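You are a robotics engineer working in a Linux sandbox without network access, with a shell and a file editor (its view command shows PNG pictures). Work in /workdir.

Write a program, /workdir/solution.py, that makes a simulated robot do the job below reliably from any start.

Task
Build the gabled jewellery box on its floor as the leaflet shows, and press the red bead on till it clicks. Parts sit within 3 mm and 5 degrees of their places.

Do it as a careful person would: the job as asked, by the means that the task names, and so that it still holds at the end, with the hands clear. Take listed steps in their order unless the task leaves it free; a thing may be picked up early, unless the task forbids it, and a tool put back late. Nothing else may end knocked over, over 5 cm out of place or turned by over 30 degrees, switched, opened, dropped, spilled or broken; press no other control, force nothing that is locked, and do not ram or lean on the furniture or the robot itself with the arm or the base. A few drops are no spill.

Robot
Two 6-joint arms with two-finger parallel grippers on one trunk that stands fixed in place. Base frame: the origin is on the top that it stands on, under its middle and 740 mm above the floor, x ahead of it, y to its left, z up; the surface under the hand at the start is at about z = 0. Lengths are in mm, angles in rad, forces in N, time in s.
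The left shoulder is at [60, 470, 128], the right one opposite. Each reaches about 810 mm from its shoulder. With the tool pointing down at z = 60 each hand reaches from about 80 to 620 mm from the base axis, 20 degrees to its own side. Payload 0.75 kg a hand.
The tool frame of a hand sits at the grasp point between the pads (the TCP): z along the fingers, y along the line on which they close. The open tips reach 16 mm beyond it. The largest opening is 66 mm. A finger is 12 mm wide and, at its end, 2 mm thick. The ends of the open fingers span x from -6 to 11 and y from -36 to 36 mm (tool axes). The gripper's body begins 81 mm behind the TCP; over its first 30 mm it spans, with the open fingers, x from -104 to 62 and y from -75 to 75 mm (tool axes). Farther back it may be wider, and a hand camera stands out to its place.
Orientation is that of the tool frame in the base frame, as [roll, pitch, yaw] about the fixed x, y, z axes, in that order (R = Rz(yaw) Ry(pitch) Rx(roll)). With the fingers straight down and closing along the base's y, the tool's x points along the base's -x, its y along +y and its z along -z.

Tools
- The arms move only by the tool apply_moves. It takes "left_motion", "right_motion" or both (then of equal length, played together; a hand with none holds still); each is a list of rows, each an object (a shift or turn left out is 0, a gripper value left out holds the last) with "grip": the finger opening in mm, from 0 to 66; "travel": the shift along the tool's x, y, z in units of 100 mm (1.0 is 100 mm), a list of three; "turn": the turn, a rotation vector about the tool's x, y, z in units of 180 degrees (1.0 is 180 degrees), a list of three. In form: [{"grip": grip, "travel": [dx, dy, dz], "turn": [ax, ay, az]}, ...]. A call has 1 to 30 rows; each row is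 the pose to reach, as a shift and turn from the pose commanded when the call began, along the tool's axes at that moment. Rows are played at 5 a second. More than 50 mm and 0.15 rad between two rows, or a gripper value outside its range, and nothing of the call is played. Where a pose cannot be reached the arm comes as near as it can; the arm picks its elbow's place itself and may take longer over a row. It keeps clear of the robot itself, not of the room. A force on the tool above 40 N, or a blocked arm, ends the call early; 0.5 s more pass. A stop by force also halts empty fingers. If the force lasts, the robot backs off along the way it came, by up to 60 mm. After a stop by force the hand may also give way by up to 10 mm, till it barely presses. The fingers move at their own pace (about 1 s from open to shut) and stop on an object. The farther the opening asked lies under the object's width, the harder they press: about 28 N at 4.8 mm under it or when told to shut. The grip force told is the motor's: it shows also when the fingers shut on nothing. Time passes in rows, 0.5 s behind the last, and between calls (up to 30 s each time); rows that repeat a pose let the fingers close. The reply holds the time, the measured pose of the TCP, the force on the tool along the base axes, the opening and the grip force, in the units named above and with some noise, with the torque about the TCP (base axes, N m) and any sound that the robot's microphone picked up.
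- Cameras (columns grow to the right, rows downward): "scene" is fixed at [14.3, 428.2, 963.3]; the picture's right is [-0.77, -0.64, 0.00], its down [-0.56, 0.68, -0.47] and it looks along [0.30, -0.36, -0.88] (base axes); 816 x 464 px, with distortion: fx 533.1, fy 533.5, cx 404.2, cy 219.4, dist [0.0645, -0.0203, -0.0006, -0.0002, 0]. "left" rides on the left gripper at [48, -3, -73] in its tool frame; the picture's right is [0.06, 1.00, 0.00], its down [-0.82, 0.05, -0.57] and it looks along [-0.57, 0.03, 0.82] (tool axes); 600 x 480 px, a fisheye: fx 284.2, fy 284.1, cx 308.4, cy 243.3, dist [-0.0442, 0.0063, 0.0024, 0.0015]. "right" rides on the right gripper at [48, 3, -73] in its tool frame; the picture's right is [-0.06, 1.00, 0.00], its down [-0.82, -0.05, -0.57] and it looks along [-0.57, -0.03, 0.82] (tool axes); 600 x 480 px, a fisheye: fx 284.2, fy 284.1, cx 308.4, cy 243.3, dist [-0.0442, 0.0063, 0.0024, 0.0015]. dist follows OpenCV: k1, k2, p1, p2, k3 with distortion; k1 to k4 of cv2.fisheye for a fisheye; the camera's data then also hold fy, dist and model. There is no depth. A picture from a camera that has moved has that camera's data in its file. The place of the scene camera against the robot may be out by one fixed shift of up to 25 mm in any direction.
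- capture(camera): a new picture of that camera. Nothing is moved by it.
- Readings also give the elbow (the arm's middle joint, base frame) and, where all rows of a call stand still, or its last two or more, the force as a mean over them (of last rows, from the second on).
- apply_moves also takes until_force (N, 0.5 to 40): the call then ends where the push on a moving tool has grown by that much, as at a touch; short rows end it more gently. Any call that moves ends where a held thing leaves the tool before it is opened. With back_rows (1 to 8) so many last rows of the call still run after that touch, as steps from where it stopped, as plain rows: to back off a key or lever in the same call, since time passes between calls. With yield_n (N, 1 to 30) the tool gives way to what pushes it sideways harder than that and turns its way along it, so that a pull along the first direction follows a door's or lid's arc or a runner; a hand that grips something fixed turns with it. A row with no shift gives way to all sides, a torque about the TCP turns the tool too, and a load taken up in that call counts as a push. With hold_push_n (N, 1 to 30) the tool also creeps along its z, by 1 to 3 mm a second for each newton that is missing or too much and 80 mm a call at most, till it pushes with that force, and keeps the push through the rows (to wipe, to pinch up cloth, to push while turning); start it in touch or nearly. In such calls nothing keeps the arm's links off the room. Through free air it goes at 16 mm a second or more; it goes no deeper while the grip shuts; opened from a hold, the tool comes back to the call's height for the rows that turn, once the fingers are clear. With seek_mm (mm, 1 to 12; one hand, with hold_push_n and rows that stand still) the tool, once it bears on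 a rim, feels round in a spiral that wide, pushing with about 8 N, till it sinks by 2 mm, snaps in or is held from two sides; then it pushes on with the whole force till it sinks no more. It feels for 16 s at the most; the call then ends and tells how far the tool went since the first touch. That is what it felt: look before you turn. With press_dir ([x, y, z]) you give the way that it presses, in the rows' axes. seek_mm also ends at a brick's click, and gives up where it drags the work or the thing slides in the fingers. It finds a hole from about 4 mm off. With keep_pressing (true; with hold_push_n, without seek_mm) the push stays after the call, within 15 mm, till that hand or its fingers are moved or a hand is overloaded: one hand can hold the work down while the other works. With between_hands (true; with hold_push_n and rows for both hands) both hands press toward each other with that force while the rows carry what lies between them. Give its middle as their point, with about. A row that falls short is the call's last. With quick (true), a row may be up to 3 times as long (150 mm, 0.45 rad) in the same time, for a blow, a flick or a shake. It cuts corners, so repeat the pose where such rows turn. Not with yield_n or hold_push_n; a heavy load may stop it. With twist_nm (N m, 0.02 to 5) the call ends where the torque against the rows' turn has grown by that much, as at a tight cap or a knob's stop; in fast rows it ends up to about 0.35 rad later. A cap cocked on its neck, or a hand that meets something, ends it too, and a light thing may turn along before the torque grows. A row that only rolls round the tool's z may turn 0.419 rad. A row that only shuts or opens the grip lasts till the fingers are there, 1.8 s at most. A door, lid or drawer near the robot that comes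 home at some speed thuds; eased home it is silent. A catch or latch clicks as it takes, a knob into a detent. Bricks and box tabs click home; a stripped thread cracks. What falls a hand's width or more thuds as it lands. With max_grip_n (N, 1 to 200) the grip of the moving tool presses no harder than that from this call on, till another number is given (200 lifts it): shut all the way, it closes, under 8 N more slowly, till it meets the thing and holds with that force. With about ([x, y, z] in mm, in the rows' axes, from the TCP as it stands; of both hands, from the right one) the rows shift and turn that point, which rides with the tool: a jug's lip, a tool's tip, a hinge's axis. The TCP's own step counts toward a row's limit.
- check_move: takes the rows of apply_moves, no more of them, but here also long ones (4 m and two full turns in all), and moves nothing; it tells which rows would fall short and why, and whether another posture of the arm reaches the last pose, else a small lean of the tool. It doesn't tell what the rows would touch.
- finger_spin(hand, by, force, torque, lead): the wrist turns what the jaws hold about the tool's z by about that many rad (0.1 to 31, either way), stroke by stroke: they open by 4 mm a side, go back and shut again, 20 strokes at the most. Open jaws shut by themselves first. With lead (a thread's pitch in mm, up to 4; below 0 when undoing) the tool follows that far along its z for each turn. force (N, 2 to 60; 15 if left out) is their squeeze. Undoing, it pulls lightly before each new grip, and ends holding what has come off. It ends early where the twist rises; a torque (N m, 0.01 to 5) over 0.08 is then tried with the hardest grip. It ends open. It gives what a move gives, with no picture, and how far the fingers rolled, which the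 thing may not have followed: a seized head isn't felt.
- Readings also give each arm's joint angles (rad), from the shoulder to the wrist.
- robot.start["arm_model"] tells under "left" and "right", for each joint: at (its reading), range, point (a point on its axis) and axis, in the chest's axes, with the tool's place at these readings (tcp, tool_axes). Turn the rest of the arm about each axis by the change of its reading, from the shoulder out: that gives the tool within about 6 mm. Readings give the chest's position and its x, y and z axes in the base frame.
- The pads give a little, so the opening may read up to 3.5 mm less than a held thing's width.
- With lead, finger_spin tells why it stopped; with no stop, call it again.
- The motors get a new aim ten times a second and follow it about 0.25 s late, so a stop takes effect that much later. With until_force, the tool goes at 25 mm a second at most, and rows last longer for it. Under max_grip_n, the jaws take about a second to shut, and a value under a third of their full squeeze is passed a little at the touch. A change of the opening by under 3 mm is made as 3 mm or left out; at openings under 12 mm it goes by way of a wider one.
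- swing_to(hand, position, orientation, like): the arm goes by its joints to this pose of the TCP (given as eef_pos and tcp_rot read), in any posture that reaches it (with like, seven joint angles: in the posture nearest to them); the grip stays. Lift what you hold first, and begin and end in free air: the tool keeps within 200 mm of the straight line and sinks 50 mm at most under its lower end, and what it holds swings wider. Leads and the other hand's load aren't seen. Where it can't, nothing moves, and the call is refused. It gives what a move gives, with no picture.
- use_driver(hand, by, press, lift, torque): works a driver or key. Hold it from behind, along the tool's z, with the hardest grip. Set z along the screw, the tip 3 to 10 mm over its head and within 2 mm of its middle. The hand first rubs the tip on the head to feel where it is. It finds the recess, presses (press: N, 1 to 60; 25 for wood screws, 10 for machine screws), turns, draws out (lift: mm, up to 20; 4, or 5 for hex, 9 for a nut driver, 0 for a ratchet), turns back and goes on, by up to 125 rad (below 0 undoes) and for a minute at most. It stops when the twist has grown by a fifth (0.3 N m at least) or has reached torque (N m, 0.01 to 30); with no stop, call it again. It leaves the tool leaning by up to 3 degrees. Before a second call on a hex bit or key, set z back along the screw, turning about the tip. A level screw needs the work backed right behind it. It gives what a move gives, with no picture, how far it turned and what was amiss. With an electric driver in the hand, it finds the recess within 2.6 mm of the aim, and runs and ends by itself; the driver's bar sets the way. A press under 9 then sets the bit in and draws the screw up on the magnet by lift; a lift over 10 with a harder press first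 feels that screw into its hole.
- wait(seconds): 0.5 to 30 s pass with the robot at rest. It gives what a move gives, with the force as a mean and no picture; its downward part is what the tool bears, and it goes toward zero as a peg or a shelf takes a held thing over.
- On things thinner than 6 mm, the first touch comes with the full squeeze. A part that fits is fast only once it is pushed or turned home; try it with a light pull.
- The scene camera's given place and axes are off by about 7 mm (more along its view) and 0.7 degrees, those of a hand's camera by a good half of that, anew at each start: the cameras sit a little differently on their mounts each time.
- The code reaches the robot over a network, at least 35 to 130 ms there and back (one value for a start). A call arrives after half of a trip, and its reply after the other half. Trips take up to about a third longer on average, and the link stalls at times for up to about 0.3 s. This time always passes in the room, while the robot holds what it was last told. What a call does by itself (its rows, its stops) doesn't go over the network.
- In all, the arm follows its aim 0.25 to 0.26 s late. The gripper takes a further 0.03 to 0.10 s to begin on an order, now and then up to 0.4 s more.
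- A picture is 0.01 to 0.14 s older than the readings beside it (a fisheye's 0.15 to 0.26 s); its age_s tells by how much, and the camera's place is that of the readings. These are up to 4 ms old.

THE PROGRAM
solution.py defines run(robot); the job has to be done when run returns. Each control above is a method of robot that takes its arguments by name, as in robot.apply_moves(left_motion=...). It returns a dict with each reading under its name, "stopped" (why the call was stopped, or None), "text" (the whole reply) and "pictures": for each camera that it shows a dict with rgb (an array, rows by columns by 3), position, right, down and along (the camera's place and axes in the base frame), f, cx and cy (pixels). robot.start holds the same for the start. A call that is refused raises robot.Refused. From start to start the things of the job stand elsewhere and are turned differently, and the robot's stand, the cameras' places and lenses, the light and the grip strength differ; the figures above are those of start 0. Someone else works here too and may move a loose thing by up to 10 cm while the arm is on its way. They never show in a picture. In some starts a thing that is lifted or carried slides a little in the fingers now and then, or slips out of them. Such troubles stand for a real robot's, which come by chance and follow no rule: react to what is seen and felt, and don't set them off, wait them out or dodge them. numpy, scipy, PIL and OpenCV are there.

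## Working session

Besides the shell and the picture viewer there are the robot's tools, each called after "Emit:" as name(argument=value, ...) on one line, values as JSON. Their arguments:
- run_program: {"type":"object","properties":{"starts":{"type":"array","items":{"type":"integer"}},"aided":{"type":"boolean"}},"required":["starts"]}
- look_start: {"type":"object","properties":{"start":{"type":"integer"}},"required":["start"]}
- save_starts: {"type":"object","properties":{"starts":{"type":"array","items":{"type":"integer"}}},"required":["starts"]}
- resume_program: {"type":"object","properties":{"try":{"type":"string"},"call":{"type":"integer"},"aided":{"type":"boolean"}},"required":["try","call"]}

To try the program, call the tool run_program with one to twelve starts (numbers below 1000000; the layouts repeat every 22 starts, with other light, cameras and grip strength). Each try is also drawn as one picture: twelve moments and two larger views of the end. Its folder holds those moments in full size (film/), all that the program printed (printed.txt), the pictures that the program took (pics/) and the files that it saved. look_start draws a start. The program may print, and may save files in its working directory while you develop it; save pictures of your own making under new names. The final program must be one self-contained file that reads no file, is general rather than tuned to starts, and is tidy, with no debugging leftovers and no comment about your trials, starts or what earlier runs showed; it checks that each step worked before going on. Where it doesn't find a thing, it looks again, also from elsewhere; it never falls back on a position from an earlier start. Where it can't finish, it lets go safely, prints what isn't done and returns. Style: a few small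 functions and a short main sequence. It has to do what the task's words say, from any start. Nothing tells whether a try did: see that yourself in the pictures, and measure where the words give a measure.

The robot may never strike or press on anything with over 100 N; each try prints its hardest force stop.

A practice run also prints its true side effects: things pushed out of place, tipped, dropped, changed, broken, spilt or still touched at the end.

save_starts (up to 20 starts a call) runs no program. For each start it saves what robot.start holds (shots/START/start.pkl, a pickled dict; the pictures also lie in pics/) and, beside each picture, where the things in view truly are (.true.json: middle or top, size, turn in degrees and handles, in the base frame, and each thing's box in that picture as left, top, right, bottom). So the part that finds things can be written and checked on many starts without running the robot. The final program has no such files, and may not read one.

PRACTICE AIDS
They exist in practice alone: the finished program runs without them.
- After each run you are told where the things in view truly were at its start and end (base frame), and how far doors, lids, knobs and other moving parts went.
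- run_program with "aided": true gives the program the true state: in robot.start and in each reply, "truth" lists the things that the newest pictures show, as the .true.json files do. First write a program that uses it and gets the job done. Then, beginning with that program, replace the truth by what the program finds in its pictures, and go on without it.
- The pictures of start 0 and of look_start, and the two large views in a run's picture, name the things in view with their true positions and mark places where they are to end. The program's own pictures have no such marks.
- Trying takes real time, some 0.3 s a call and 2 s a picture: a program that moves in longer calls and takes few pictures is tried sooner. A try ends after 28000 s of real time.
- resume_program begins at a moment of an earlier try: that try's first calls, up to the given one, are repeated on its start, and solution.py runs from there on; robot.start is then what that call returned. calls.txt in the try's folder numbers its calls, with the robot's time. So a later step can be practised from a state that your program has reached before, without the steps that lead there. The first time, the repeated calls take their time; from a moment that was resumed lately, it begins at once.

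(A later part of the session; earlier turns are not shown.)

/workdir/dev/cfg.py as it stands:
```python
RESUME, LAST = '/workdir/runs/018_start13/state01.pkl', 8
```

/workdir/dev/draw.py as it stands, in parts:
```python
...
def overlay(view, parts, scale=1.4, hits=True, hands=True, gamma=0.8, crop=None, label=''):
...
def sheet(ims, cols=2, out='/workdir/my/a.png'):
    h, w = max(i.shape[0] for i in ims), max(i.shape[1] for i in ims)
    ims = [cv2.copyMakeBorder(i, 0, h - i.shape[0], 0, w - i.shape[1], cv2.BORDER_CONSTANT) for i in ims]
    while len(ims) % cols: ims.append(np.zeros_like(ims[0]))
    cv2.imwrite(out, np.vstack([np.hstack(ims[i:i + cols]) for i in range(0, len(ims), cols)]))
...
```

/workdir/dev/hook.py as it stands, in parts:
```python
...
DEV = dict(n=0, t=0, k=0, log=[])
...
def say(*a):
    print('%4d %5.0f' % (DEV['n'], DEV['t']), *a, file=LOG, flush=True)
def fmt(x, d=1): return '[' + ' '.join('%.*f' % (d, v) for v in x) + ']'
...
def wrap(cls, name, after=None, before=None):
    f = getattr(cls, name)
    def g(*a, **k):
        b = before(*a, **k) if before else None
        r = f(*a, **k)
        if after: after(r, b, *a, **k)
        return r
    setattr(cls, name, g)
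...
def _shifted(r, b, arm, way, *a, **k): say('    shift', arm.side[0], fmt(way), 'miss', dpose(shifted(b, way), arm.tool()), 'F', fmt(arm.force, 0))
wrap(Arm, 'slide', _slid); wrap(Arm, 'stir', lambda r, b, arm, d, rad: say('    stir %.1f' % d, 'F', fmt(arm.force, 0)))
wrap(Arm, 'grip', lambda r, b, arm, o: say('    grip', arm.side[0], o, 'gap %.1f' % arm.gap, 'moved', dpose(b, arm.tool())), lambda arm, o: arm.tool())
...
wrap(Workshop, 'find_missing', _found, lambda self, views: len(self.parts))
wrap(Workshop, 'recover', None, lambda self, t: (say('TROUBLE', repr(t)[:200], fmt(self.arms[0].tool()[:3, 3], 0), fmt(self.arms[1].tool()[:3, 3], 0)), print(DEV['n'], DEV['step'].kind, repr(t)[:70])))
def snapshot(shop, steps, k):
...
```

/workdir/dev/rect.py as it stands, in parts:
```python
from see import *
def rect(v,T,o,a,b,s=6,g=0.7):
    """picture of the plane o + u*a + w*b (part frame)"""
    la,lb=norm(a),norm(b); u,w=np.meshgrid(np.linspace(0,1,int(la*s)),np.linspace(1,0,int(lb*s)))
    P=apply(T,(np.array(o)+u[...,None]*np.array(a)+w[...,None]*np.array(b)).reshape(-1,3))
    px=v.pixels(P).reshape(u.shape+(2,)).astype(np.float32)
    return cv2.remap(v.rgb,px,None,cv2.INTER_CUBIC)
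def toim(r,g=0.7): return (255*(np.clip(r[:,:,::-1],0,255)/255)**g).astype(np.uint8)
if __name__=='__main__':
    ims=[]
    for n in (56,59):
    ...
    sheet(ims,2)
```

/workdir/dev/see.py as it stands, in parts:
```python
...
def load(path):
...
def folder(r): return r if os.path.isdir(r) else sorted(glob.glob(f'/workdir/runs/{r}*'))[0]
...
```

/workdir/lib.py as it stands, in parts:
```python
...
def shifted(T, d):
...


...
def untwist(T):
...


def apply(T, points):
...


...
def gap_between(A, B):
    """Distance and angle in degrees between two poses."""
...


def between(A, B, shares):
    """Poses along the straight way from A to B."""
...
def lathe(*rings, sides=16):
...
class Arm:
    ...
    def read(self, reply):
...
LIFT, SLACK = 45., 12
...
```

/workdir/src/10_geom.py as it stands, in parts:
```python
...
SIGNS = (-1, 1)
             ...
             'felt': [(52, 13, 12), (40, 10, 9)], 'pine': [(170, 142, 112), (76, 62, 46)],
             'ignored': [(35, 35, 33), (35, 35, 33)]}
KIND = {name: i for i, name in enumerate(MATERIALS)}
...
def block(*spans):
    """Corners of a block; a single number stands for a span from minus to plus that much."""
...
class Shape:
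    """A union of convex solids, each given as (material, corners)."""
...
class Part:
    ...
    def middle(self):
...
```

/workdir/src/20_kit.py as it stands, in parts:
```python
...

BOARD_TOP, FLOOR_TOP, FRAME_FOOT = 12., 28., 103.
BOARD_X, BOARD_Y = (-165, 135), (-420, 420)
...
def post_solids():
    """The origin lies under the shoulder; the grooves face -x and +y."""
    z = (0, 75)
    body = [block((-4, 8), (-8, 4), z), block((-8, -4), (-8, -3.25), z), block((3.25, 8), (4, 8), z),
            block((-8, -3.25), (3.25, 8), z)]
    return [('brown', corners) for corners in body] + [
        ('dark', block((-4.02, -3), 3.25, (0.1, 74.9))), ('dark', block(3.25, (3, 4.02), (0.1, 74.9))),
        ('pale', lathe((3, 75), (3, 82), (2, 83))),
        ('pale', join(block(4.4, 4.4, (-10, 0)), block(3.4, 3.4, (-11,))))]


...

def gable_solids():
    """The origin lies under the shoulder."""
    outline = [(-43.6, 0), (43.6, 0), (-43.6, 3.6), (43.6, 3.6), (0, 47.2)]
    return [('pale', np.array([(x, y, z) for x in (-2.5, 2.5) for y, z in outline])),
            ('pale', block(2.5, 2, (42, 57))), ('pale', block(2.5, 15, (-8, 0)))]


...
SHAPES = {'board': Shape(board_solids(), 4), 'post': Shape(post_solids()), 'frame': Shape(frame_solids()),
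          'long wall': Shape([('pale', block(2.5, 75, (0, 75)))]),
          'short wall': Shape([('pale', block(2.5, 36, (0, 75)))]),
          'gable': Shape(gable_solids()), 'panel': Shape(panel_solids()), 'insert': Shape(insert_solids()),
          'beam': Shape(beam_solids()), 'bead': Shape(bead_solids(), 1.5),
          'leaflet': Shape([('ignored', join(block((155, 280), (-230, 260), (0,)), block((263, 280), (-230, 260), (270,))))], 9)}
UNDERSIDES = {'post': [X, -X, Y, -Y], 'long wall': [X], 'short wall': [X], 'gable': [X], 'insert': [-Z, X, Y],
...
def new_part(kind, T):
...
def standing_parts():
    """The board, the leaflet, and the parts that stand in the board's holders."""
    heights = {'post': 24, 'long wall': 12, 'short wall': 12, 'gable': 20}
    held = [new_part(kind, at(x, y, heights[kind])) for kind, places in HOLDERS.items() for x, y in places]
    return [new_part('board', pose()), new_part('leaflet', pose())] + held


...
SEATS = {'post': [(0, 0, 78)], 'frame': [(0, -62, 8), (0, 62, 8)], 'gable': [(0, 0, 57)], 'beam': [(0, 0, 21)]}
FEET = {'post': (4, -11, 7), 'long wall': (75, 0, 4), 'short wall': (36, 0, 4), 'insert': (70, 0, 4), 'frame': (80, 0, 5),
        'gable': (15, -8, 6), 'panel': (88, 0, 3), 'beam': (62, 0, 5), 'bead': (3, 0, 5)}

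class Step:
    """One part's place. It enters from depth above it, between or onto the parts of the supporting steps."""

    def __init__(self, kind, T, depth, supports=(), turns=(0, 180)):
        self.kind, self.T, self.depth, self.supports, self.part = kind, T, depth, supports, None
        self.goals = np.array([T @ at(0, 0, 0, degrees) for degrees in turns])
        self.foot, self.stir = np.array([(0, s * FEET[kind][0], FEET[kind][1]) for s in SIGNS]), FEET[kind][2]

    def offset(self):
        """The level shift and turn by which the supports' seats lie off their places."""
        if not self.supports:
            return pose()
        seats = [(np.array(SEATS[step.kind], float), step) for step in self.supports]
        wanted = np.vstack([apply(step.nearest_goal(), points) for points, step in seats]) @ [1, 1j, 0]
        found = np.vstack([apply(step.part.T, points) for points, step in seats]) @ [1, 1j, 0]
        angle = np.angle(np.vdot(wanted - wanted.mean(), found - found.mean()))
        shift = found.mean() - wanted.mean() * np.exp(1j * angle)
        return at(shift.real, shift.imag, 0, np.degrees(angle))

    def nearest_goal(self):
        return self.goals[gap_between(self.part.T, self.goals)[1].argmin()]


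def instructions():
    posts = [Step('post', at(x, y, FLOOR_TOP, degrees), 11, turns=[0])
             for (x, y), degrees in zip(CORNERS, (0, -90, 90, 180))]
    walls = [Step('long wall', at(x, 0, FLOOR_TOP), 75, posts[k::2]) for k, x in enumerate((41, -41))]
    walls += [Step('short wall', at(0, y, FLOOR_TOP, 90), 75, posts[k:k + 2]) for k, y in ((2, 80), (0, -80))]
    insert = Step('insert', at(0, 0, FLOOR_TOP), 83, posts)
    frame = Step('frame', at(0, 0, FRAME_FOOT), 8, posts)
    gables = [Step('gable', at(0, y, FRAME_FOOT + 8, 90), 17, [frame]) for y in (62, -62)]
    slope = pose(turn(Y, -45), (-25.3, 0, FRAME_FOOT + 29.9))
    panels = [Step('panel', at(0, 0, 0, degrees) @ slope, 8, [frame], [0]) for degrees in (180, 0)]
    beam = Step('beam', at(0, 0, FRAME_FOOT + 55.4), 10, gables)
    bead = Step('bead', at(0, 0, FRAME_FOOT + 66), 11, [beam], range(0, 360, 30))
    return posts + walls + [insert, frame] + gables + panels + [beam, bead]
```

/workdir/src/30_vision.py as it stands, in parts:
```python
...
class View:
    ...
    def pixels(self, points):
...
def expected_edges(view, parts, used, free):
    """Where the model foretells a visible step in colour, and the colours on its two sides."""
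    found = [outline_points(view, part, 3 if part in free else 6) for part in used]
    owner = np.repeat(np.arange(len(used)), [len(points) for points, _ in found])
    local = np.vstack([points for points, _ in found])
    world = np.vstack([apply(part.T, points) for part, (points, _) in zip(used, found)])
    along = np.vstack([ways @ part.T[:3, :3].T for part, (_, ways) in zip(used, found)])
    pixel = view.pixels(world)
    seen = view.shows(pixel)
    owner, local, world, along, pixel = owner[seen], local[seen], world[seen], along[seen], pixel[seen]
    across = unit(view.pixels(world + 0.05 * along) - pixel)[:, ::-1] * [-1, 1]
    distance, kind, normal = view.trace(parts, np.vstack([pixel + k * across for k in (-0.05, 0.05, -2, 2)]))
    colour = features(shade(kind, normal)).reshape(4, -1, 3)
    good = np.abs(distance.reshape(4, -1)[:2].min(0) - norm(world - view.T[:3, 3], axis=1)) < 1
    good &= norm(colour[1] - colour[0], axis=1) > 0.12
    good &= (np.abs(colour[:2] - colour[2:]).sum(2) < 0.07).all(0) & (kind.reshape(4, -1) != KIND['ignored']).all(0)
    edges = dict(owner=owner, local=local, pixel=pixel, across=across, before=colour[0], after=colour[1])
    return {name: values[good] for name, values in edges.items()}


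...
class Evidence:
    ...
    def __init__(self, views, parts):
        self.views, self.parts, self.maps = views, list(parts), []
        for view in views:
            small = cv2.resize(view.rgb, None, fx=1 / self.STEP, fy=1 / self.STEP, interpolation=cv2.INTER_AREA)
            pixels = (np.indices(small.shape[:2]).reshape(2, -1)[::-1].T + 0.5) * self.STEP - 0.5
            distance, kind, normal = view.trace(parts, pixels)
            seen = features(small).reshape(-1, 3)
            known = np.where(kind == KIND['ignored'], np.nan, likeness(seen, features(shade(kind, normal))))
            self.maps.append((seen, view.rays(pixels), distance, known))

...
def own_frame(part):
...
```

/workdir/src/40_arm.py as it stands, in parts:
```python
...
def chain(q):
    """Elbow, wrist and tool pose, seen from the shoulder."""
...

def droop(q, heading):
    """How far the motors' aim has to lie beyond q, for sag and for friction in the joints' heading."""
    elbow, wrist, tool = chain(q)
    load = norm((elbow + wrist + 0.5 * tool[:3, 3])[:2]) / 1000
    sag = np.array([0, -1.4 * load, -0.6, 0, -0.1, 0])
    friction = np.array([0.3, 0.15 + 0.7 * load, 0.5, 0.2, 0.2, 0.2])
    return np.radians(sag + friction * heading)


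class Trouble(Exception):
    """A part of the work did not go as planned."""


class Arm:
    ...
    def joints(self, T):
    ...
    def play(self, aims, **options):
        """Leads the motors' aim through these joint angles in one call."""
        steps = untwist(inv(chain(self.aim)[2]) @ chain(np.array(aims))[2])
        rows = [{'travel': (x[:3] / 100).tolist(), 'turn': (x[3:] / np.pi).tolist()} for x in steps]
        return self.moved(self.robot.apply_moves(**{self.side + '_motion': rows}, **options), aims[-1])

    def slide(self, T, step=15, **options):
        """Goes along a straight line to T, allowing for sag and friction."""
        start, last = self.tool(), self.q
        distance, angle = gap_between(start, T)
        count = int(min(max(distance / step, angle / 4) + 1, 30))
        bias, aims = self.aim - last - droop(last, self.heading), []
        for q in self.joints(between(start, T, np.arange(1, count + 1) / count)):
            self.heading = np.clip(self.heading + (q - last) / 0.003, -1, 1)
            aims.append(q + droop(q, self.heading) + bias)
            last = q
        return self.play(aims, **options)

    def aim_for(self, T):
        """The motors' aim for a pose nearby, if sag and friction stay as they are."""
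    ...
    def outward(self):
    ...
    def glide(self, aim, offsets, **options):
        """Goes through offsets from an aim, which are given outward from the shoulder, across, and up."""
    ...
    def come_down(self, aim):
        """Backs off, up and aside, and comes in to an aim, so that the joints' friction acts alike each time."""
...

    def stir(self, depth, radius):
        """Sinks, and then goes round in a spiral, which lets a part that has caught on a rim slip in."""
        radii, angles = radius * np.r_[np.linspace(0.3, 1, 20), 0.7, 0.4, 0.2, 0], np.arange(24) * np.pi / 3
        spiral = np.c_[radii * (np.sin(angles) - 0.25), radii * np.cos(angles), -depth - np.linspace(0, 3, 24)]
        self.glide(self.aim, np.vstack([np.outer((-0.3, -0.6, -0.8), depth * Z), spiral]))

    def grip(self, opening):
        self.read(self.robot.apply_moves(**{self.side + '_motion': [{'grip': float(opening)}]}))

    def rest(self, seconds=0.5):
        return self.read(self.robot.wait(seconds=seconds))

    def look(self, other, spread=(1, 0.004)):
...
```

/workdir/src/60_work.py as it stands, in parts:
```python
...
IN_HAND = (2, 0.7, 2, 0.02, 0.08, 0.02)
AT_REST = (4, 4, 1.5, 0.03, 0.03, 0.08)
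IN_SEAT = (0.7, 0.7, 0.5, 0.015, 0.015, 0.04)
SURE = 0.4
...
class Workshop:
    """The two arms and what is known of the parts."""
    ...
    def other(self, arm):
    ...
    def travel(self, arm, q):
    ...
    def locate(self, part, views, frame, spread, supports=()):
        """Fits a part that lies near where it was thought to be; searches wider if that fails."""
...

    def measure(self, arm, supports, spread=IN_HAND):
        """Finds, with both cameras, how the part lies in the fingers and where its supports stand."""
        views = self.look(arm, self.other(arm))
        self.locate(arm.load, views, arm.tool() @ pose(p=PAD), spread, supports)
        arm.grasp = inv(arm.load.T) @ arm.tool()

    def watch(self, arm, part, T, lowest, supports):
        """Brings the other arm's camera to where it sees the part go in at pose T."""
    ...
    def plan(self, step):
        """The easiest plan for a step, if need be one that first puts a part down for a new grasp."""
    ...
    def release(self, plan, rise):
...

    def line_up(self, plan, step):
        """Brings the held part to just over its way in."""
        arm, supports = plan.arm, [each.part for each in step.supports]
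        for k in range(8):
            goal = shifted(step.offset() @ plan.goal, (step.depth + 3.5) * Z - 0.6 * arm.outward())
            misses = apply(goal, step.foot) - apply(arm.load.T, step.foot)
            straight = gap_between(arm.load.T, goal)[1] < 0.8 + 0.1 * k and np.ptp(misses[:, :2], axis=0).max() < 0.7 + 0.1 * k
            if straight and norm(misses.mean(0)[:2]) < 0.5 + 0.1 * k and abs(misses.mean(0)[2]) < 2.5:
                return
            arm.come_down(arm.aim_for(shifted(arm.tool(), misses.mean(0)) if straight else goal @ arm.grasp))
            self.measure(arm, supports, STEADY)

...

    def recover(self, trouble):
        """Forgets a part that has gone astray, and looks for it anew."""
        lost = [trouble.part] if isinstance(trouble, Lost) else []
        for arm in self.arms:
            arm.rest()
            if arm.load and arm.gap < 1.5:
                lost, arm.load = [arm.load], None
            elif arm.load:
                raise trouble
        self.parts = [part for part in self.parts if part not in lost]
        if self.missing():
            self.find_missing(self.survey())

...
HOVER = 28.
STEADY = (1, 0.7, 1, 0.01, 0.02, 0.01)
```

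View /workdir/my/a.png

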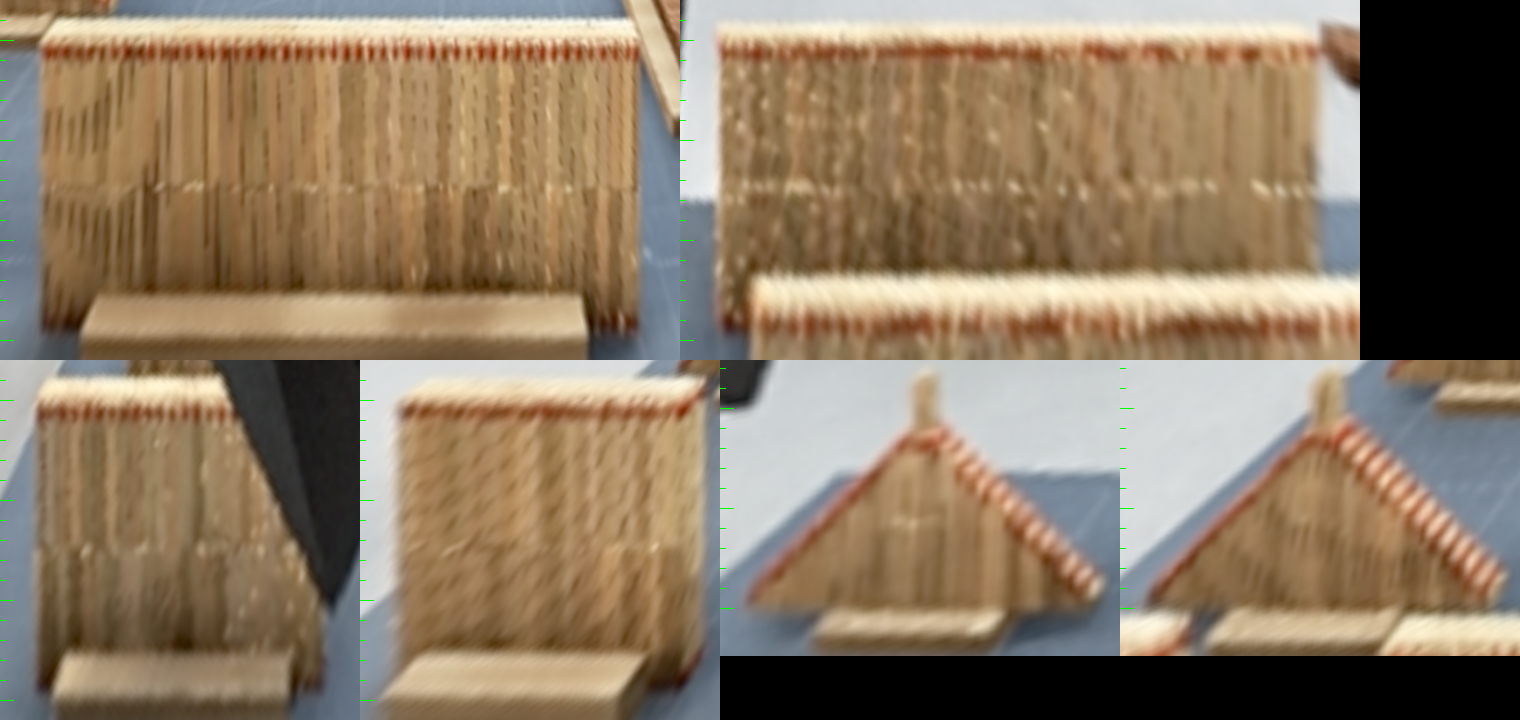

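```bash
cd /workdir
python3 - <<'E'
s=open('src/10_geom.py').read()
s=s.replace("""             'ignored': [(35, 35, 33), (35, 35, 33)]}""","""             'band': [(195, 135, 100), (108, 56, 31)], 'paper': [(170, 172, 170), (170, 172, 170)],
             'ignored': [(35, 35, 33), (35, 35, 33)]}""")
open('src/10_geom.py','w').write(s)
s=open('src/20_kit.py').read()
s=s.replace("""def gable_solids():
    \"\"\"The origin lies under the shoulder.\"\"\"
    outline = [(-43.6, 0), (43.6, 0), (-43.6, 3.6), (43.6, 3.6), (0, 47.2)]
    return [('pale', np.array([(x, y, z) for x in (-2.5, 2.5) for y, z in outline])),
            ('pale', block(2.5, 2, (42, 57))), ('pale', block(2.5, 15, (-8, 0)))]
""","""def wall_solids(half):
    return [('pale', block(2.5, half, (0, 74)))] + [('band', block(2.52, half - 0.1, z)) for z in ((0.1, 5), (69, 73.9))]


def gable_solids():
    \"\"\"The origin lies under the shoulder.\"\"\"
    def plate(half, eave):
        return np.array([(s * half, y, z) for s in SIGNS for y, z in
                         [(-43.6, 0), (43.6, 0), (-43.6, eave), (43.6, eave), (0, 43.6 + eave)]])
    return [('band', plate(2.5, 3.6)), ('pale', plate(2.52, 0.2)),
            ('pale', block(2.48, 2, (42, 57))), ('pale', block(2.5, 15, (-7, 0)))]
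""")
s=s.replace("""          'long wall': Shape([('pale', block(2.5, 75, (0, 75)))]),
          'short wall': Shape([('pale', block(2.5, 36, (0, 75)))]),
""","""          'long wall': Shape(wall_solids(75)), 'short wall': Shape(wall_solids(36)),
""")
s=s.replace("'leaflet': Shape([('ignored',","'leaflet': Shape([('paper',")
s=s.replace("'long wall': 12, 'short wall': 12","'long wall': 13, 'short wall': 13")
open('src/20_kit.py','w').write(s)
s=open('src/30_vision.py').read()
s=s.replace("np.where(kind == KIND['ignored'], np.nan,","np.where(kind >= KIND['paper'], np.nan,")
open('src/30_vision.py','w').write(s)
s=open('src/60_work.py').read()
s=s.replace("IN_SEAT = (0.7, 0.7, 0.5, 0.015, 0.015, 0.04)","IN_SEAT = (1, 1, 0.5, 0.03, 0.03, 0.04)")
open('src/60_work.py','w').write(s)
E
./build.sh; cat > dev/refit.py <<'E'
from see import *
def refit(run,n,**kw):
    rec,parts,views=load(folder(run)+'/v%03d.pkl'%n)
    shop=Workshop.__new__(Workshop); shop.parts=[new_part(*p) for p in rec['before']]; shop.fixed=[shop.parts[i] for i in rec['fixed']]
    for v in views: v.T=v.expected
    p=shop.parts[rec['part']]; sup=[shop.parts[i] for i in rec['supports']]
    try: q=shop.locate(p,views,rec['frame'],rec['spread'],sup)
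    except Lost: q=0
    return q,p,sup,shop,views
if __name__=='__main__':
    o=dict(a.split('=') for a in sys.argv[2:] if '=' in a); ims=[]
    for n in [int(a) for a in sys.argv[2:] if '=' not in a]:
        q,p,sup,shop,views=refit(sys.argv[1],n)
        e=lambda p: (p.T[:3,3].round(1).tolist(), np.degrees(Rotation.from_matrix(p.T[:3,:3]).as_euler('xyz')).round(1).tolist())
        print(n,'q%.2f'%q,*e(p),'|',*[e(s) for s in sup], ['%.2f'%v.match for v in views])
        for k,v in enumerate(views):
            if 'v' in o and k!=int(o['v']): continue
            ims.append(overlay(v,shop.parts,scale=float(o.get('s',2)),hits='hits' in o,hands=False,crop=(v.pixels(p.middle()[None])[0],float(o.get('r',120))),label=f'{n} {v.side}',gamma=0.7))
    sheet(ims,int(o.get('c',3)))
E
cd dev && OMP_NUM_THREADS=1 python3 refit.py 022 56 59 60 61 62 63 v=1 hits=1
```

```text
56 q0.90 [42.1, -0.6, 132.0] [0.2, 0.1, -0.3] | ([40.9, -80.3, 28.4], [0.3, 0.1, 1.6]) ([40.6, 80.0, 28.8], [0.1, -0.2, 88.2]) ['0.79', '0.77']
59 q0.92 [40.5, -0.3, 107.0] [1.7, -0.4, 0.4] | ([40.6, -80.4, 28.5], [0.2, 0.5, 1.5]) ([40.4, 79.9, 28.7], [0.2, -0.1, 87.9]) ['0.77', '0.79']
60 q0.92 [39.3, -2.0, 88.7] [1.3, 0.0, 0.7] | ([40.7, -80.6, 28.5], [0.2, -0.1, 1.8]) ([40.4, 80.1, 28.8], [0.5, 0.6, 87.1]) ['0.76', '0.78']
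61 q0.73 [40.5, -2.1, 30.4] [1.3, 0.5, -0.1] | ([40.6, -80.6, 28.6], [0.8, 0.4, 1.6]) ([40.7, 80.2, 29.0], [-0.1, 4.9, 85.6]) ['0.86', '0.74']
62 q0.78 [40.7, -2.8, 28.7] [0.1, 0.1, -0.3] | ['0.84', '0.69']
63 q0.86 [46.0, -2.7, 28.3] [0.2, -4.0, -0.3] | ['0.83']
```

View /workdir/my/a.png

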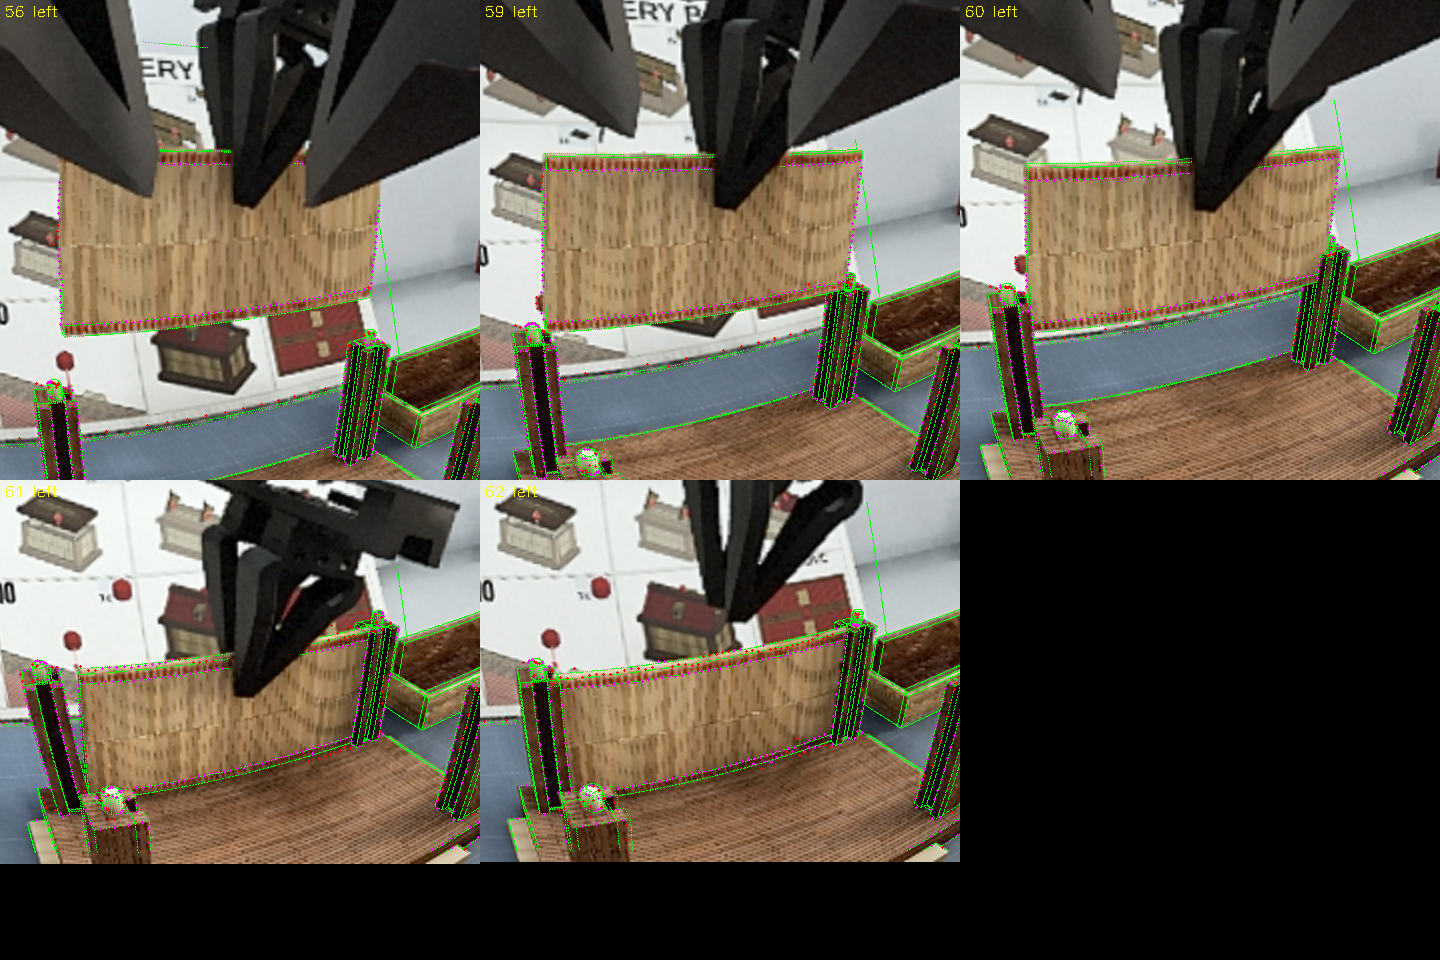

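```bash
cd /workdir && python3 - <<'E'
s=open('src/30_vision.py').read()
s=s.replace("""    good &= (np.abs(colour[:2] - colour[2:]).sum(2) < 0.07).all(0) & (kind.reshape(4, -1) != KIND['ignored']).all(0)
""","""    good &= (np.abs(colour[:2] - colour[2:]).sum(2) < 0.07).all(0)
    good &= kind.reshape(4, -1).max(0) < np.where(owner < len(used) - len(free), KIND['paper'], KIND['ignored'])
""")
open('src/30_vision.py','w').write(s)
s=open('src/20_kit.py').read()
s=s.replace("z = (0, 75)\n","z = (0, 75.5)\n").replace("(0.1, 74.9)","(0.1, 75.4)").replace("lathe((3, 75), (3, 82), (2, 83))","lathe((3, 75.5), (3, 82.5), (2, 83.5))")
s=s.replace("12., 28., 103.","12., 28., 103.5").replace("FLOOR_TOP), 75, posts","FLOOR_TOP), 75.5, posts").replace("FLOOR_TOP, 90), 75, posts","FLOOR_TOP, 90), 75.5, posts")
s=s.replace("'long wall': (75, 0, 4), 'short wall': (36, 0, 4), 'insert': (70, 0, 4)","'long wall': (75, 0, 0), 'short wall': (36, 0, 0), 'insert': (70, 0, 0)").replace("'post': (4, -11, 7)","'post': (4, -11, 6)")
open('src/20_kit.py','w').write(s)

s=open('src/40_arm.py').read()
a=s.index('def droop'); b=s.index('class Trouble')
s=s[:a]+'''def sag_and_friction(q):
    """How far the motors' aim has to lie beyond q for the arm's weight, and to make a joint move."""
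    elbow, wrist, tool = chain(q)
    load = norm((elbow + wrist + 0.5 * tool[:3, 3])[:2]) / 1000
    return np.radians([(0, -1.4 * load, -0.6, 0, -0.1, 0), (0.3, 0.15 + 0.7 * load, 0.5, 0.2, 0.2, 0.2)])


def droop(q, heading):
    sag, friction = sag_and_friction(q)
    return sag + friction * heading


'''+s[b:]
s=s.replace("""        steps = untwist(inv(chain(self.aim)[2]) @ chain(np.array(aims))[2])
""","""        for last, aim in zip([self.aim, *aims], aims):
            self.heading = np.clip(self.heading + (aim - last) / sag_and_friction(aim)[1], -1, 1)
        steps = untwist(inv(chain(self.aim)[2]) @ chain(np.array(aims))[2])
""")
s=s.replace("""        start, last = self.tool(), self.q
""","""        start, last, heading = self.tool(), self.q, self.heading
""").replace("bias, aims = self.aim - last - droop(last, self.heading), []","bias, aims = self.aim - last - droop(last, heading), []").replace("""            self.heading = np.clip(self.heading + (q - last) / 0.003, -1, 1)
            aims.append(q + droop(q, self.heading) + bias)""","""            heading = np.clip(heading + (q - last) / 0.003, -1, 1)
            aims.append(q + droop(q, heading) + bias)""")
a=s.index('    def stir'); b=s.index('    def grip')
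s=s[:a]+'''    def sink(self, depth):
        self.glide(self.aim, np.outer((-0.3, -0.6, -0.85, -1), depth * Z))

    def stir(self, way, radius):
        """Goes round in a spiral about an aim that is shifted by way; a part that has caught on a rim slips in."""
        radii, angles = radius * np.r_[np.linspace(0.4, 1, 9), np.linspace(1, 0, 17)], np.arange(26) * np.pi / 3
        self.glide(self.aim_for(shifted(self.tool(), way)), np.c_[radii * np.sin(angles), radii * np.cos(angles), 0 * radii])

'''+s[b:]
s=s.replace("""    def rest(self, seconds=0.5):
""","""    def rest(self, seconds=0.5):
        self.heading = 0.85 * self.heading
""")
open('src/40_arm.py','w').write(s)

s=open('src/60_work.py').read()
a=s.index('    def line_up'); b=s.index('    def recover')
s=s[:a]+'''    def line_up(self, arm, step, entry):
        """Brings the held part to just over its way in."""
        for k in range(10):
            goal = shifted(entry(), 3.5 * Z - 0.5 * arm.outward())
            misses = step.misses(arm.load, goal)
            miss, slack = misses.mean(0), step.slack * (1 + k / 8)
            straight = gap_between(arm.load.T, goal)[1] < 1 + k / 8 and np.ptp(misses, axis=0).max() < 2 * slack
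            if straight and np.abs(misses[:, :2]).max() < slack and abs(miss[2]) < 2.5:
                return
            share = 0.7 if norm(miss) < 3 else 1
            T = shifted(arm.tool(), share * miss) if straight else between(arm.load.T, goal, share) @ arm.grasp
            arm.come_down(arm.aim_for(T))
            self.measure(arm, step, STEADY)

    def enter(self, arm, step, entry):
        """Tries once to get the held part started in its place; comes up again if it does not go."""
        self.line_up(arm, step, entry)
        free = arm.aim
        arm.sink(6 - step.misses(arm.load, entry())[:, 2].mean())
        for k in range(4):
            self.measure(arm, step)
            misses = step.misses(arm.load, entry())
            if misses[:, 2].min() > 2.2:
                return True
            if step.stir and k < 3:
                arm.stir(misses.mean(0) * [1, 1, 0] - 0.7 * arm.outward() - 0.5 * Z, step.stir)
            elif k == 0 and misses[:, 2].min() > 0.8:
                arm.sink(3)
            else:
                break
        arm.come_down(free)
        self.measure(arm, step)
        return False

    def put_in(self, plan, step):
        arm, part = plan.arm, plan.part

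        def entry():
            return shifted(step.offset() @ plan.goal, step.depth * Z)

        self.travel(arm, arm.joints(shifted(entry(), HOVER * Z) @ arm.grasp))
        self.watch(arm, part, shifted(entry(), 4 * Z), plan.goal, step.props())
        self.measure(arm, step)
        arm.come_down(arm.aim_for(shifted(entry(), 14 * Z) @ arm.grasp))
        self.measure(arm, step, STEADY)
        goal = step.offset() @ plan.goal
        if not any(self.enter(arm, step, entry) for attempt in range(10)):
            raise Trouble(f'the {step.kind} does not go in')
        for stage in range(int(step.depth / 12) + 2):
            height = -step.misses(part, goal)[:, 2].mean()
            if height < 1.5:
                break
            arm.slide(shifted(goal, max(height - 16, -1) * Z) @ arm.grasp, 5)
            self.measure(arm, step)
        self.release(plan, LIFT)

    def check(self, plan, step):
        views = self.look(plan.arm, self.other(plan.arm))
        step.part, goal = plan.part, step.offset() @ plan.goal
        plan.part.T = shifted(goal, np.clip(plan.part.T[2, 3] - goal[2, 3] - 3, 0, None) * Z)
        self.locate(plan.part, views, own_frame(plan.part), (2, 2, 3, 0.03, 0.03, 0.05), step.props())
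        distance, angle = gap_between(plan.part.T, plan.goal)
        if distance > 2.4 or angle > 4:
            raise Trouble(f'the {step.kind} is not seated')
        self.fixed.append(plan.part)

'''+s[b:]
s=s.replace("""    def measure(self, arm, supports, spread=IN_HAND):""","""    def measure(self, arm, step, spread=IN_HAND):""").replace("spread, supports)\n        arm.grasp","spread, step.props())\n        arm.grasp")
open('src/60_work.py','w').write(s)

s=open('src/20_kit.py').read()
a=s.index('FEET = '); b=s.index('class Step')
s=s[:a]+'''FITS = {'post': (4, -11, 1, 6), 'long wall': (75, 0, 0.6, 0), 'short wall': (36, 0, 0.6, 0), 'insert': (70, 0, 0.9, 0),
        'frame': (80, 0, 0.9, 5), 'gable': (15, -7, 0.8, 6), 'panel': (88, 0, 1, 0), 'beam': (62, 0, 0.7, 5),
        'bead': (3, 0, 0.8, 5)}


'''+s[b:]
s=s.replace("""        self.foot, self.stir = np.array([(0, s * FEET[kind][0], FEET[kind][1]) for s in SIGNS]), FEET[kind][2]
""","""        half, level, self.slack, self.stir = FITS[kind]
        self.foot = np.array([(0, s * half, level) for s in SIGNS])

    def props(self):
        return [step.part for step in self.supports]

    def misses(self, part, T):
        \"\"\"The ways from the two ends of a part's foot to where they lie in pose T.\"\"\"
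        return apply(T, self.foot) - apply(part.T, self.foot)
""")
open('src/20_kit.py','w').write(s)
s=open('dev/hook.py').read()
s=s.replace("wrap(Arm, 'stir', lambda r, b, arm, d, rad: say('    stir %.1f' % d, 'F', fmt(arm.force, 0)))","wrap(Arm, 'stir', lambda r, b, arm, d, rad: say('    stir', fmt(d), 'F', fmt(arm.force, 0))); wrap(Arm, 'sink', lambda r, b, arm, d: say('    sink %.1f' % d, 'F', fmt(arm.force, 0)))")
s=s.replace("wrap(Workshop, 'recover', None, lambda self, t: (","def _stop(t):\n    if STOP and not 'left the tool' in str(t): raise RuntimeError(t)\nwrap(Workshop, 'recover', None, lambda self, t: (").replace("print(DEV['n'], DEV['step'].kind, repr(t)[:70])))","print(DEV['n'], DEV['step'].kind, repr(t)[:70]), _stop(t)))")
open('dev/hook.py','w').write(s)
E
printf "RESUME, LAST, STOP = '/workdir/runs/022_start13/state04.pkl', 16, True\n" > dev/cfg.py; ./build.sh dev/cfg.py dev/hook.py && python3 -c "import lib"; grep STEP runs/022_start13/log.txt
cat > dev/lg <<'E'
#!/bin/bash
# lg RUN [from-step [to-step]]: compact log
f=$(ls -d /workdir/runs/$1* | head -1)/log.txt
awk -v a=${2:-0} -v b=${3:-99} '/ STEP /{k=$4} k>=a && k<=b' $f | grep -v -E "${SKIP:-grip|watch|slide}" | sed -E 's/^ *([0-9]+) +[0-9]+ +/\1 /; s/ (long |short )?[a-z]+ q/ q/; s/OFF //' | cut -c1-${W:-150}
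E
chmod +x dev/lg
```

```text
  83     0 STEP 1 post
 134   180 STEP 2 post
 266   318 STEP 3 post
 332   385 STEP 4 long wall
```

Emit:
resume_program(try="022_start13", call=332)

```text
start 13: the program ran to its end; ended at 650 s after 271 calls; force stops 0; side effects: jewel tray is still touched; picture: runs/023_start13/film.png
truly, at the start (base frame, mm): grooved post middle [434.0, 312.0, 60.0], turned -90.0 degrees; grooved post middle [376.0, 312.0, 60.0], turned -90.0 degrees; grooved post middle [318.0, 312.0, 60.0], turned -90.0 degrees; grooved post middle [260.0, 312.0, 60.0], turned -90.0 degrees; long wall middle [264.0, -275.0, 50.0], turned -90.0 degrees; short wall middle [264.0, -422.0, 50.0], turned -90.0 degrees; long wall middle [206.0, -275.0, 50.0], turned -90.0 degrees; short wall middle [206.0, -422.0, 50.0], turned -90.0 degrees; ring insert middle [416.0, -275.0, 38.0], turned -90.0 degrees; eaves frame middle [412.0, 170.0, 24.0], turned -90.0 degrees; pointed gable middle [334.0, -422.0, 45.0], turned -90.0 degrees; pointed gable middle [409.0, -422.0, 45.0], turned -90.0 degrees; roof panel middle [303.0, 170.0, 25.0], turned -90.0 degrees; roof panel middle [215.0, 170.0, 25.0], turned -90.0 degrees; ridge beam middle [140.0, -35.0, 11.0], turned 76.0 degrees; ridge bead middle [112.0, 123.0, 8.0], turned -144.0 degrees
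truly, at the end (base frame, mm): grooved post middle [298.0, 10.0, 64.0], turned 89.0 degrees; grooved post middle [380.0, 10.0, 64.0], turned 1.0 degrees; grooved post middle [297.0, -150.0, 64.0], turned -180.0 degrees; grooved post middle [379.0, -150.0, 64.0], turned -90.0 degrees; long wall middle [380.0, -70.0, 65.0], turned -90.0 degrees; short wall middle [338.0, 10.0, 66.0], turned 180.0 degrees; long wall middle [297.0, -70.0, 66.0], turned -90.0 degrees; short wall middle [339.0, -150.0, 66.0], turned 0.0 degrees; ring insert middle [337.0, -69.0, 54.0], turned -90.0 degrees; eaves frame middle [412.0, 170.0, 24.0], turned -90.0 degrees; pointed gable middle [334.0, -422.0, 45.0], turned -90.0 degrees; pointed gable middle [409.0, -422.0, 45.0], turned -90.0 degrees; roof panel middle [303.0, 170.0, 25.0], turned -90.0 degrees; roof panel middle [215.0, 170.0, 25.0], turned -90.0 degrees; ridge beam middle [140.0, -35.0, 11.0], turned 76.0 degrees; ridge bead middle [112.0, 123.0, 8.0], turned -144.0 degrees
603 insert Lost('the insert is not where it was')
FAILED 603 RuntimeError(Lost('the insert is not where it was'))
```

```bash
cd /workdir
W=110 dev/lg 023
```

```text
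332 STEP 4 long wall
332 TAKE long wall right [-75 -205 12] az90 t15 -> [41 0 28] az90 t15 cost 0.00 cpu 1
338 v001 q0.95 d1.3/0.3  0.83/0.8
348 v002 q0.93 d1.6/0.4 [0.4 -0.7 28.9][-0.2 0.0 -0.1] 0.79/0.3 0.80/0.6
352 v003 q0.94 d0.4/0.1 [-0.3 3.6 16.7][0.2 -0.3 -0.0] 0.76/0.6 0.78/0.6
356 v004 q0.93 d0.2/0.1 [0.1 0.4 5.8][0.4 -0.5 -0.3] 0.76/0.5 0.80/0.6
360 v005 q0.92 d0.3/0.1 [-0.7 -0.7 2.3][0.3 -0.3 -0.2] 0.77/0.4 0.82/0.7
364 v006 q0.92 d0.1/0.1 [-1.0 -0.8 4.3][0.4 -0.3 -0.3] 0.77/0.4 0.83/0.6
368 v007 q0.92 d0.1/0.1 [-0.5 -0.2 5.4][0.5 -0.5 -0.3] 0.77/0.6 0.80/0.4
369 sink 11.4 F [0 0 1]
372 v008 q0.93 d0.4/0.1 [-0.4 -0.2 -6.8][0.5 -0.5 -0.3] 0.78/0.4 0.82/0.4
376 v009 q0.93 d4.6/0.1 [-1.0 -0.6 -30.2][-0.3 0.3 0.1] 0.78/0.4 0.80/0.8
380 v010 q0.83 d0.2/0.2 [-0.4 -0.1 -49.0][-0.2 -0.0 -0.1] 0.79/0.3 0.76/0.7
384 v011 q0.78 d0.4/0.4 [-1.2 -1.5 -65.6][-0.5 0.1 -0.1] 0.84/0.3 0.76/0.6
388 v012 q0.74 d0.3/0.2 [-0.2 -0.2 -74.9][-0.1 0.2 -0.4] 0.87/0.3 0.72/0.7
393 v013 q0.75 d0.6/0.3 [0.3 -0.1 -74.9][-0.0 -0.2 -0.4] 0.84/0.6 0.72/0.7
393 STEP 5 long wall
393 TAKE long wall right [-133 -205 12] az90 t20 -> [-41 0 28] az90 t20 cost 0.00 cpu 8
398 v014 q0.96 d0.4/0.1  0.85/1.1
408 v015 q0.76 d1.3/0.4 [1.2 -0.9 29.6][0.1 -0.1 -0.1] 0.77/0.9 0.81/0.6
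412 v016 q0.73 d0.3/0.2 [-2.1 3.8 18.5][0.5 -0.2 0.0] 0.80/0.6 0.79/0.6
416 v017 q0.80 d0.1/0.1 [-0.5 0.0 3.9][-0.2 0.2 -0.5] 0.78/0.8 0.82/0.7
417 sink 9.9 F [-0 -0 3]
420 v018 q0.82 d0.6/0.4 [-0.7 -1.3 -6.9][-0.5 0.2 -0.3] 0.80/0.8 0.81/0.6
424 v019 q0.76 d0.5/0.3 [0.3 0.2 -24.4][0.3 -0.1 -0.2] 0.72/0.5 0.81/0.4
428 v020 q0.85 d0.5/0.2 [-0.3 -0.3 -41.9][-0.2 0.2 0.3] 0.76/0.6 0.82/0.3
432 v021 q0.80 d1.2/0.2 [0.3 1.6 -57.9][0.1 -0.0 -0.3] 0.78/0.7 0.82/0.4
436 v022 q0.69 d0.4/0.4 [0.4 -0.1 -74.8][-0.4 -0.2 -0.4] 0.78/0.6 0.80/0.4
441 v023 q0.81 d0.5/0.1 [0.4 -0.3 -75.1][0.0 0.0 -0.3] 0.78/0.8 0.82/0.4
441 STEP 6 short wall
441 TAKE short wall right [-75 -352 12] az90 t15 -> [0 80 28] az-0 t15 cost 0.85 cpu 16
446 v024 q0.89 d0.1/0.7  0.80/0.4
455 v025 q0.75 d1.9/0.5 [-1.0 0.5 27.2][-0.1 -0.1 -0.8] 0.78/0.4 0.80/0.4
459 v026 q0.74 d0.2/0.5 [-2.2 4.1 7.9][-0.3 0.7 -0.4] 0.80/0.4 0.81/0.6
463 v027 q0.85 d0.1/0.4 [-2.7 0.1 8.5][0.2 0.8 -0.2] 0.66/0.3 0.80/0.6
467 v028 q0.83 d0.2/0.1 [1.8 -1.7 1.9][0.0 1.0 -0.3] 0.77/0.3 0.82/0.7
471 v029 q0.84 d0.3/0.2 [0.4 -0.1 2.8][0.3 1.0 -0.3] 0.79/0.4 0.82/0.4
472 sink 8.8 F [5 10 2]
475 v030 q0.84 d0.4/0.2 [-0.1 -0.2 -11.0][-0.3 1.4 0.1] 0.74/0.5 0.83/0.4
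479 v031 q0.75 d0.3/0.4 [-0.4 -0.4 -29.3][-0.6 -0.4 -0.3] 0.73/0.5 0.79/0.3
483 v032 q0.72 d0.4/0.4 [0.3 -0.2 -43.3][0.3 0.3 -0.5] 0.75/0.6 0.80/0.3
487 v033 q0.77 d1.5/0.8 [1.9 0.1 -60.7][0.3 -0.6 -0.4] 0.71/0.4 0.76/0.4
491 v034 q0.68 d1.1/1.0 [-0.2 -0.5 -75.1][-0.4 0.3 -0.2] 0.70/0.4 0.75/0.4
496 v035 q0.89 d1.1/0.3 [-0.6 -0.7 -75.0][-0.1 0.2 -0.2] 0.72/0.4 0.79/0.3
496 STEP 7 short wall
496 TAKE short wall right [-133 -352 12] az-90 t30 -> [0 -80 28] az-0 t30 cost 2.52 cpu 25
501 v036 q0.92 d0.2/0.1  0.86/0.9
510 v037 q0.93 d0.8/0.3 [0.9 1.2 29.8][0.0 -0.1 -0.3] 0.86/0.7 0.72/1.0
514 v038 q0.89 d0.3/0.2 [-2.3 6.0 18.8][0.5 -0.5 0.8] 0.85/0.7 0.72/0.8
518 v039 q0.92 d0.4/0.2 [-1.0 -0.5 3.6][0.1 0.2 -0.4] 0.86/0.6 0.72/1.0
522 v040 q0.92 d0.2/0.1 [-0.5 -0.1 3.7][0.1 0.3 -0.5] 0.86/0.7 0.73/0.7
523 sink 9.7 F [-0 0 3]
526 v041 q0.93 d0.1/0.0 [-0.3 -0.4 -6.6][-0.0 0.4 -0.2] 0.87/0.7 0.74/0.8
530 v042 q0.89 d0.4/0.1 [0.2 -0.5 -23.4][-0.1 0.3 -0.4] 0.86/0.4 0.76/0.8
534 v043 q0.68 d0.4/0.4 [-0.1 0.1 -40.6][-0.2 -0.3 0.5] 0.78/0.7 0.73/0.6
538 v044 q0.78 d0.6/0.7 [-0.7 0.3 -57.3][0.3 -0.4 0.0] 0.84/0.5 0.73/0.7
542 v045 q0.73 d0.4/0.2 [0.3 -1.0 -74.1][-0.5 0.2 -0.1] 0.79/0.3 0.67/0.7
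547 v046 q0.89 d0.6/0.4 [-0.2 -0.2 -75.1][0.1 0.3 -0.2] 0.83/0.5 0.73/0.7
547 STEP 8 insert
547 TAKE insert right [77 -205 13] az83 t5 -> [0 0 28] az90 t5 cost 0.08 cpu 34
553 v047 q0.95 d0.8/0.5  0.93/0.6
563 v048 q0.90 d1.0/0.3 [-0.9 1.2 29.4][-0.0 -0.1 0.0] 0.87/0.5 0.77/0.4
567 v049 q0.85 d0.4/0.1 [-0.5 3.7 18.1][0.3 -0.5 -0.6] 0.87/0.6 0.75/0.4
571 v050 q0.86 d0.6/0.3 [0.8 -0.6 3.3][0.2 -0.5 -0.9] 0.87/0.2 0.76/0.5
575 v051 q0.90 d0.4/0.1 [-1.0 -0.2 0.2][-0.0 -0.5 -0.8] 0.88/0.1 0.78/0.6
579 v052 q0.87 d0.3/0.0 [0.2 -0.4 5.0][0.1 -0.5 -0.8] 0.87/0.2 0.77/0.6
580 sink 11.0 F [0 2 1]
583 v053 q0.91 d0.2/0.2 [-0.0 -1.0 -5.7][-0.0 -0.6 -0.7] 0.88/0.3 0.79/0.5
587 v054 q0.89 d0.6/0.3 [1.2 -0.1 -22.7][-0.3 -0.1 -0.5] 0.88/0.7 0.80/0.5
591 v055 q0.77 d0.2/0.3 [-1.6 -0.7 -39.9][0.1 0.5 -0.2] 0.77/0.6 0.77/0.5
595 v056 q0.61 d0.6/0.3 [-0.3 -1.5 -56.1][-0.1 0.1 -0.1] 0.62/0.5 0.79/0.5
599 v057 q0.52 d0.3/0.2 [-1.1 0.5 -73.9][-0.0 -0.3 -0.4] 0.53/0.7 0.79/0.4
603 v058 q-1.00 d0.0/0.0 [-2.6 0.9 -83.1][0.4 -0.1 -0.3] 0.22/1.2 0.82/0.7
603 TROUBLE Lost('the insert is not where it was') [-121 99 195] [-2 2 78]
603 _stop:1423 <- <lambda>:1424 <- g:1388 <- install:1351 <- run:1449 RuntimeError(Lost('the insert is not whe
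```

```bash
cd /workdir/dev && python3 see.py 023 56 57 58 v=0 r=240 s=1 c=3 hits=1 g=0.6
```

```text
(no output)
```

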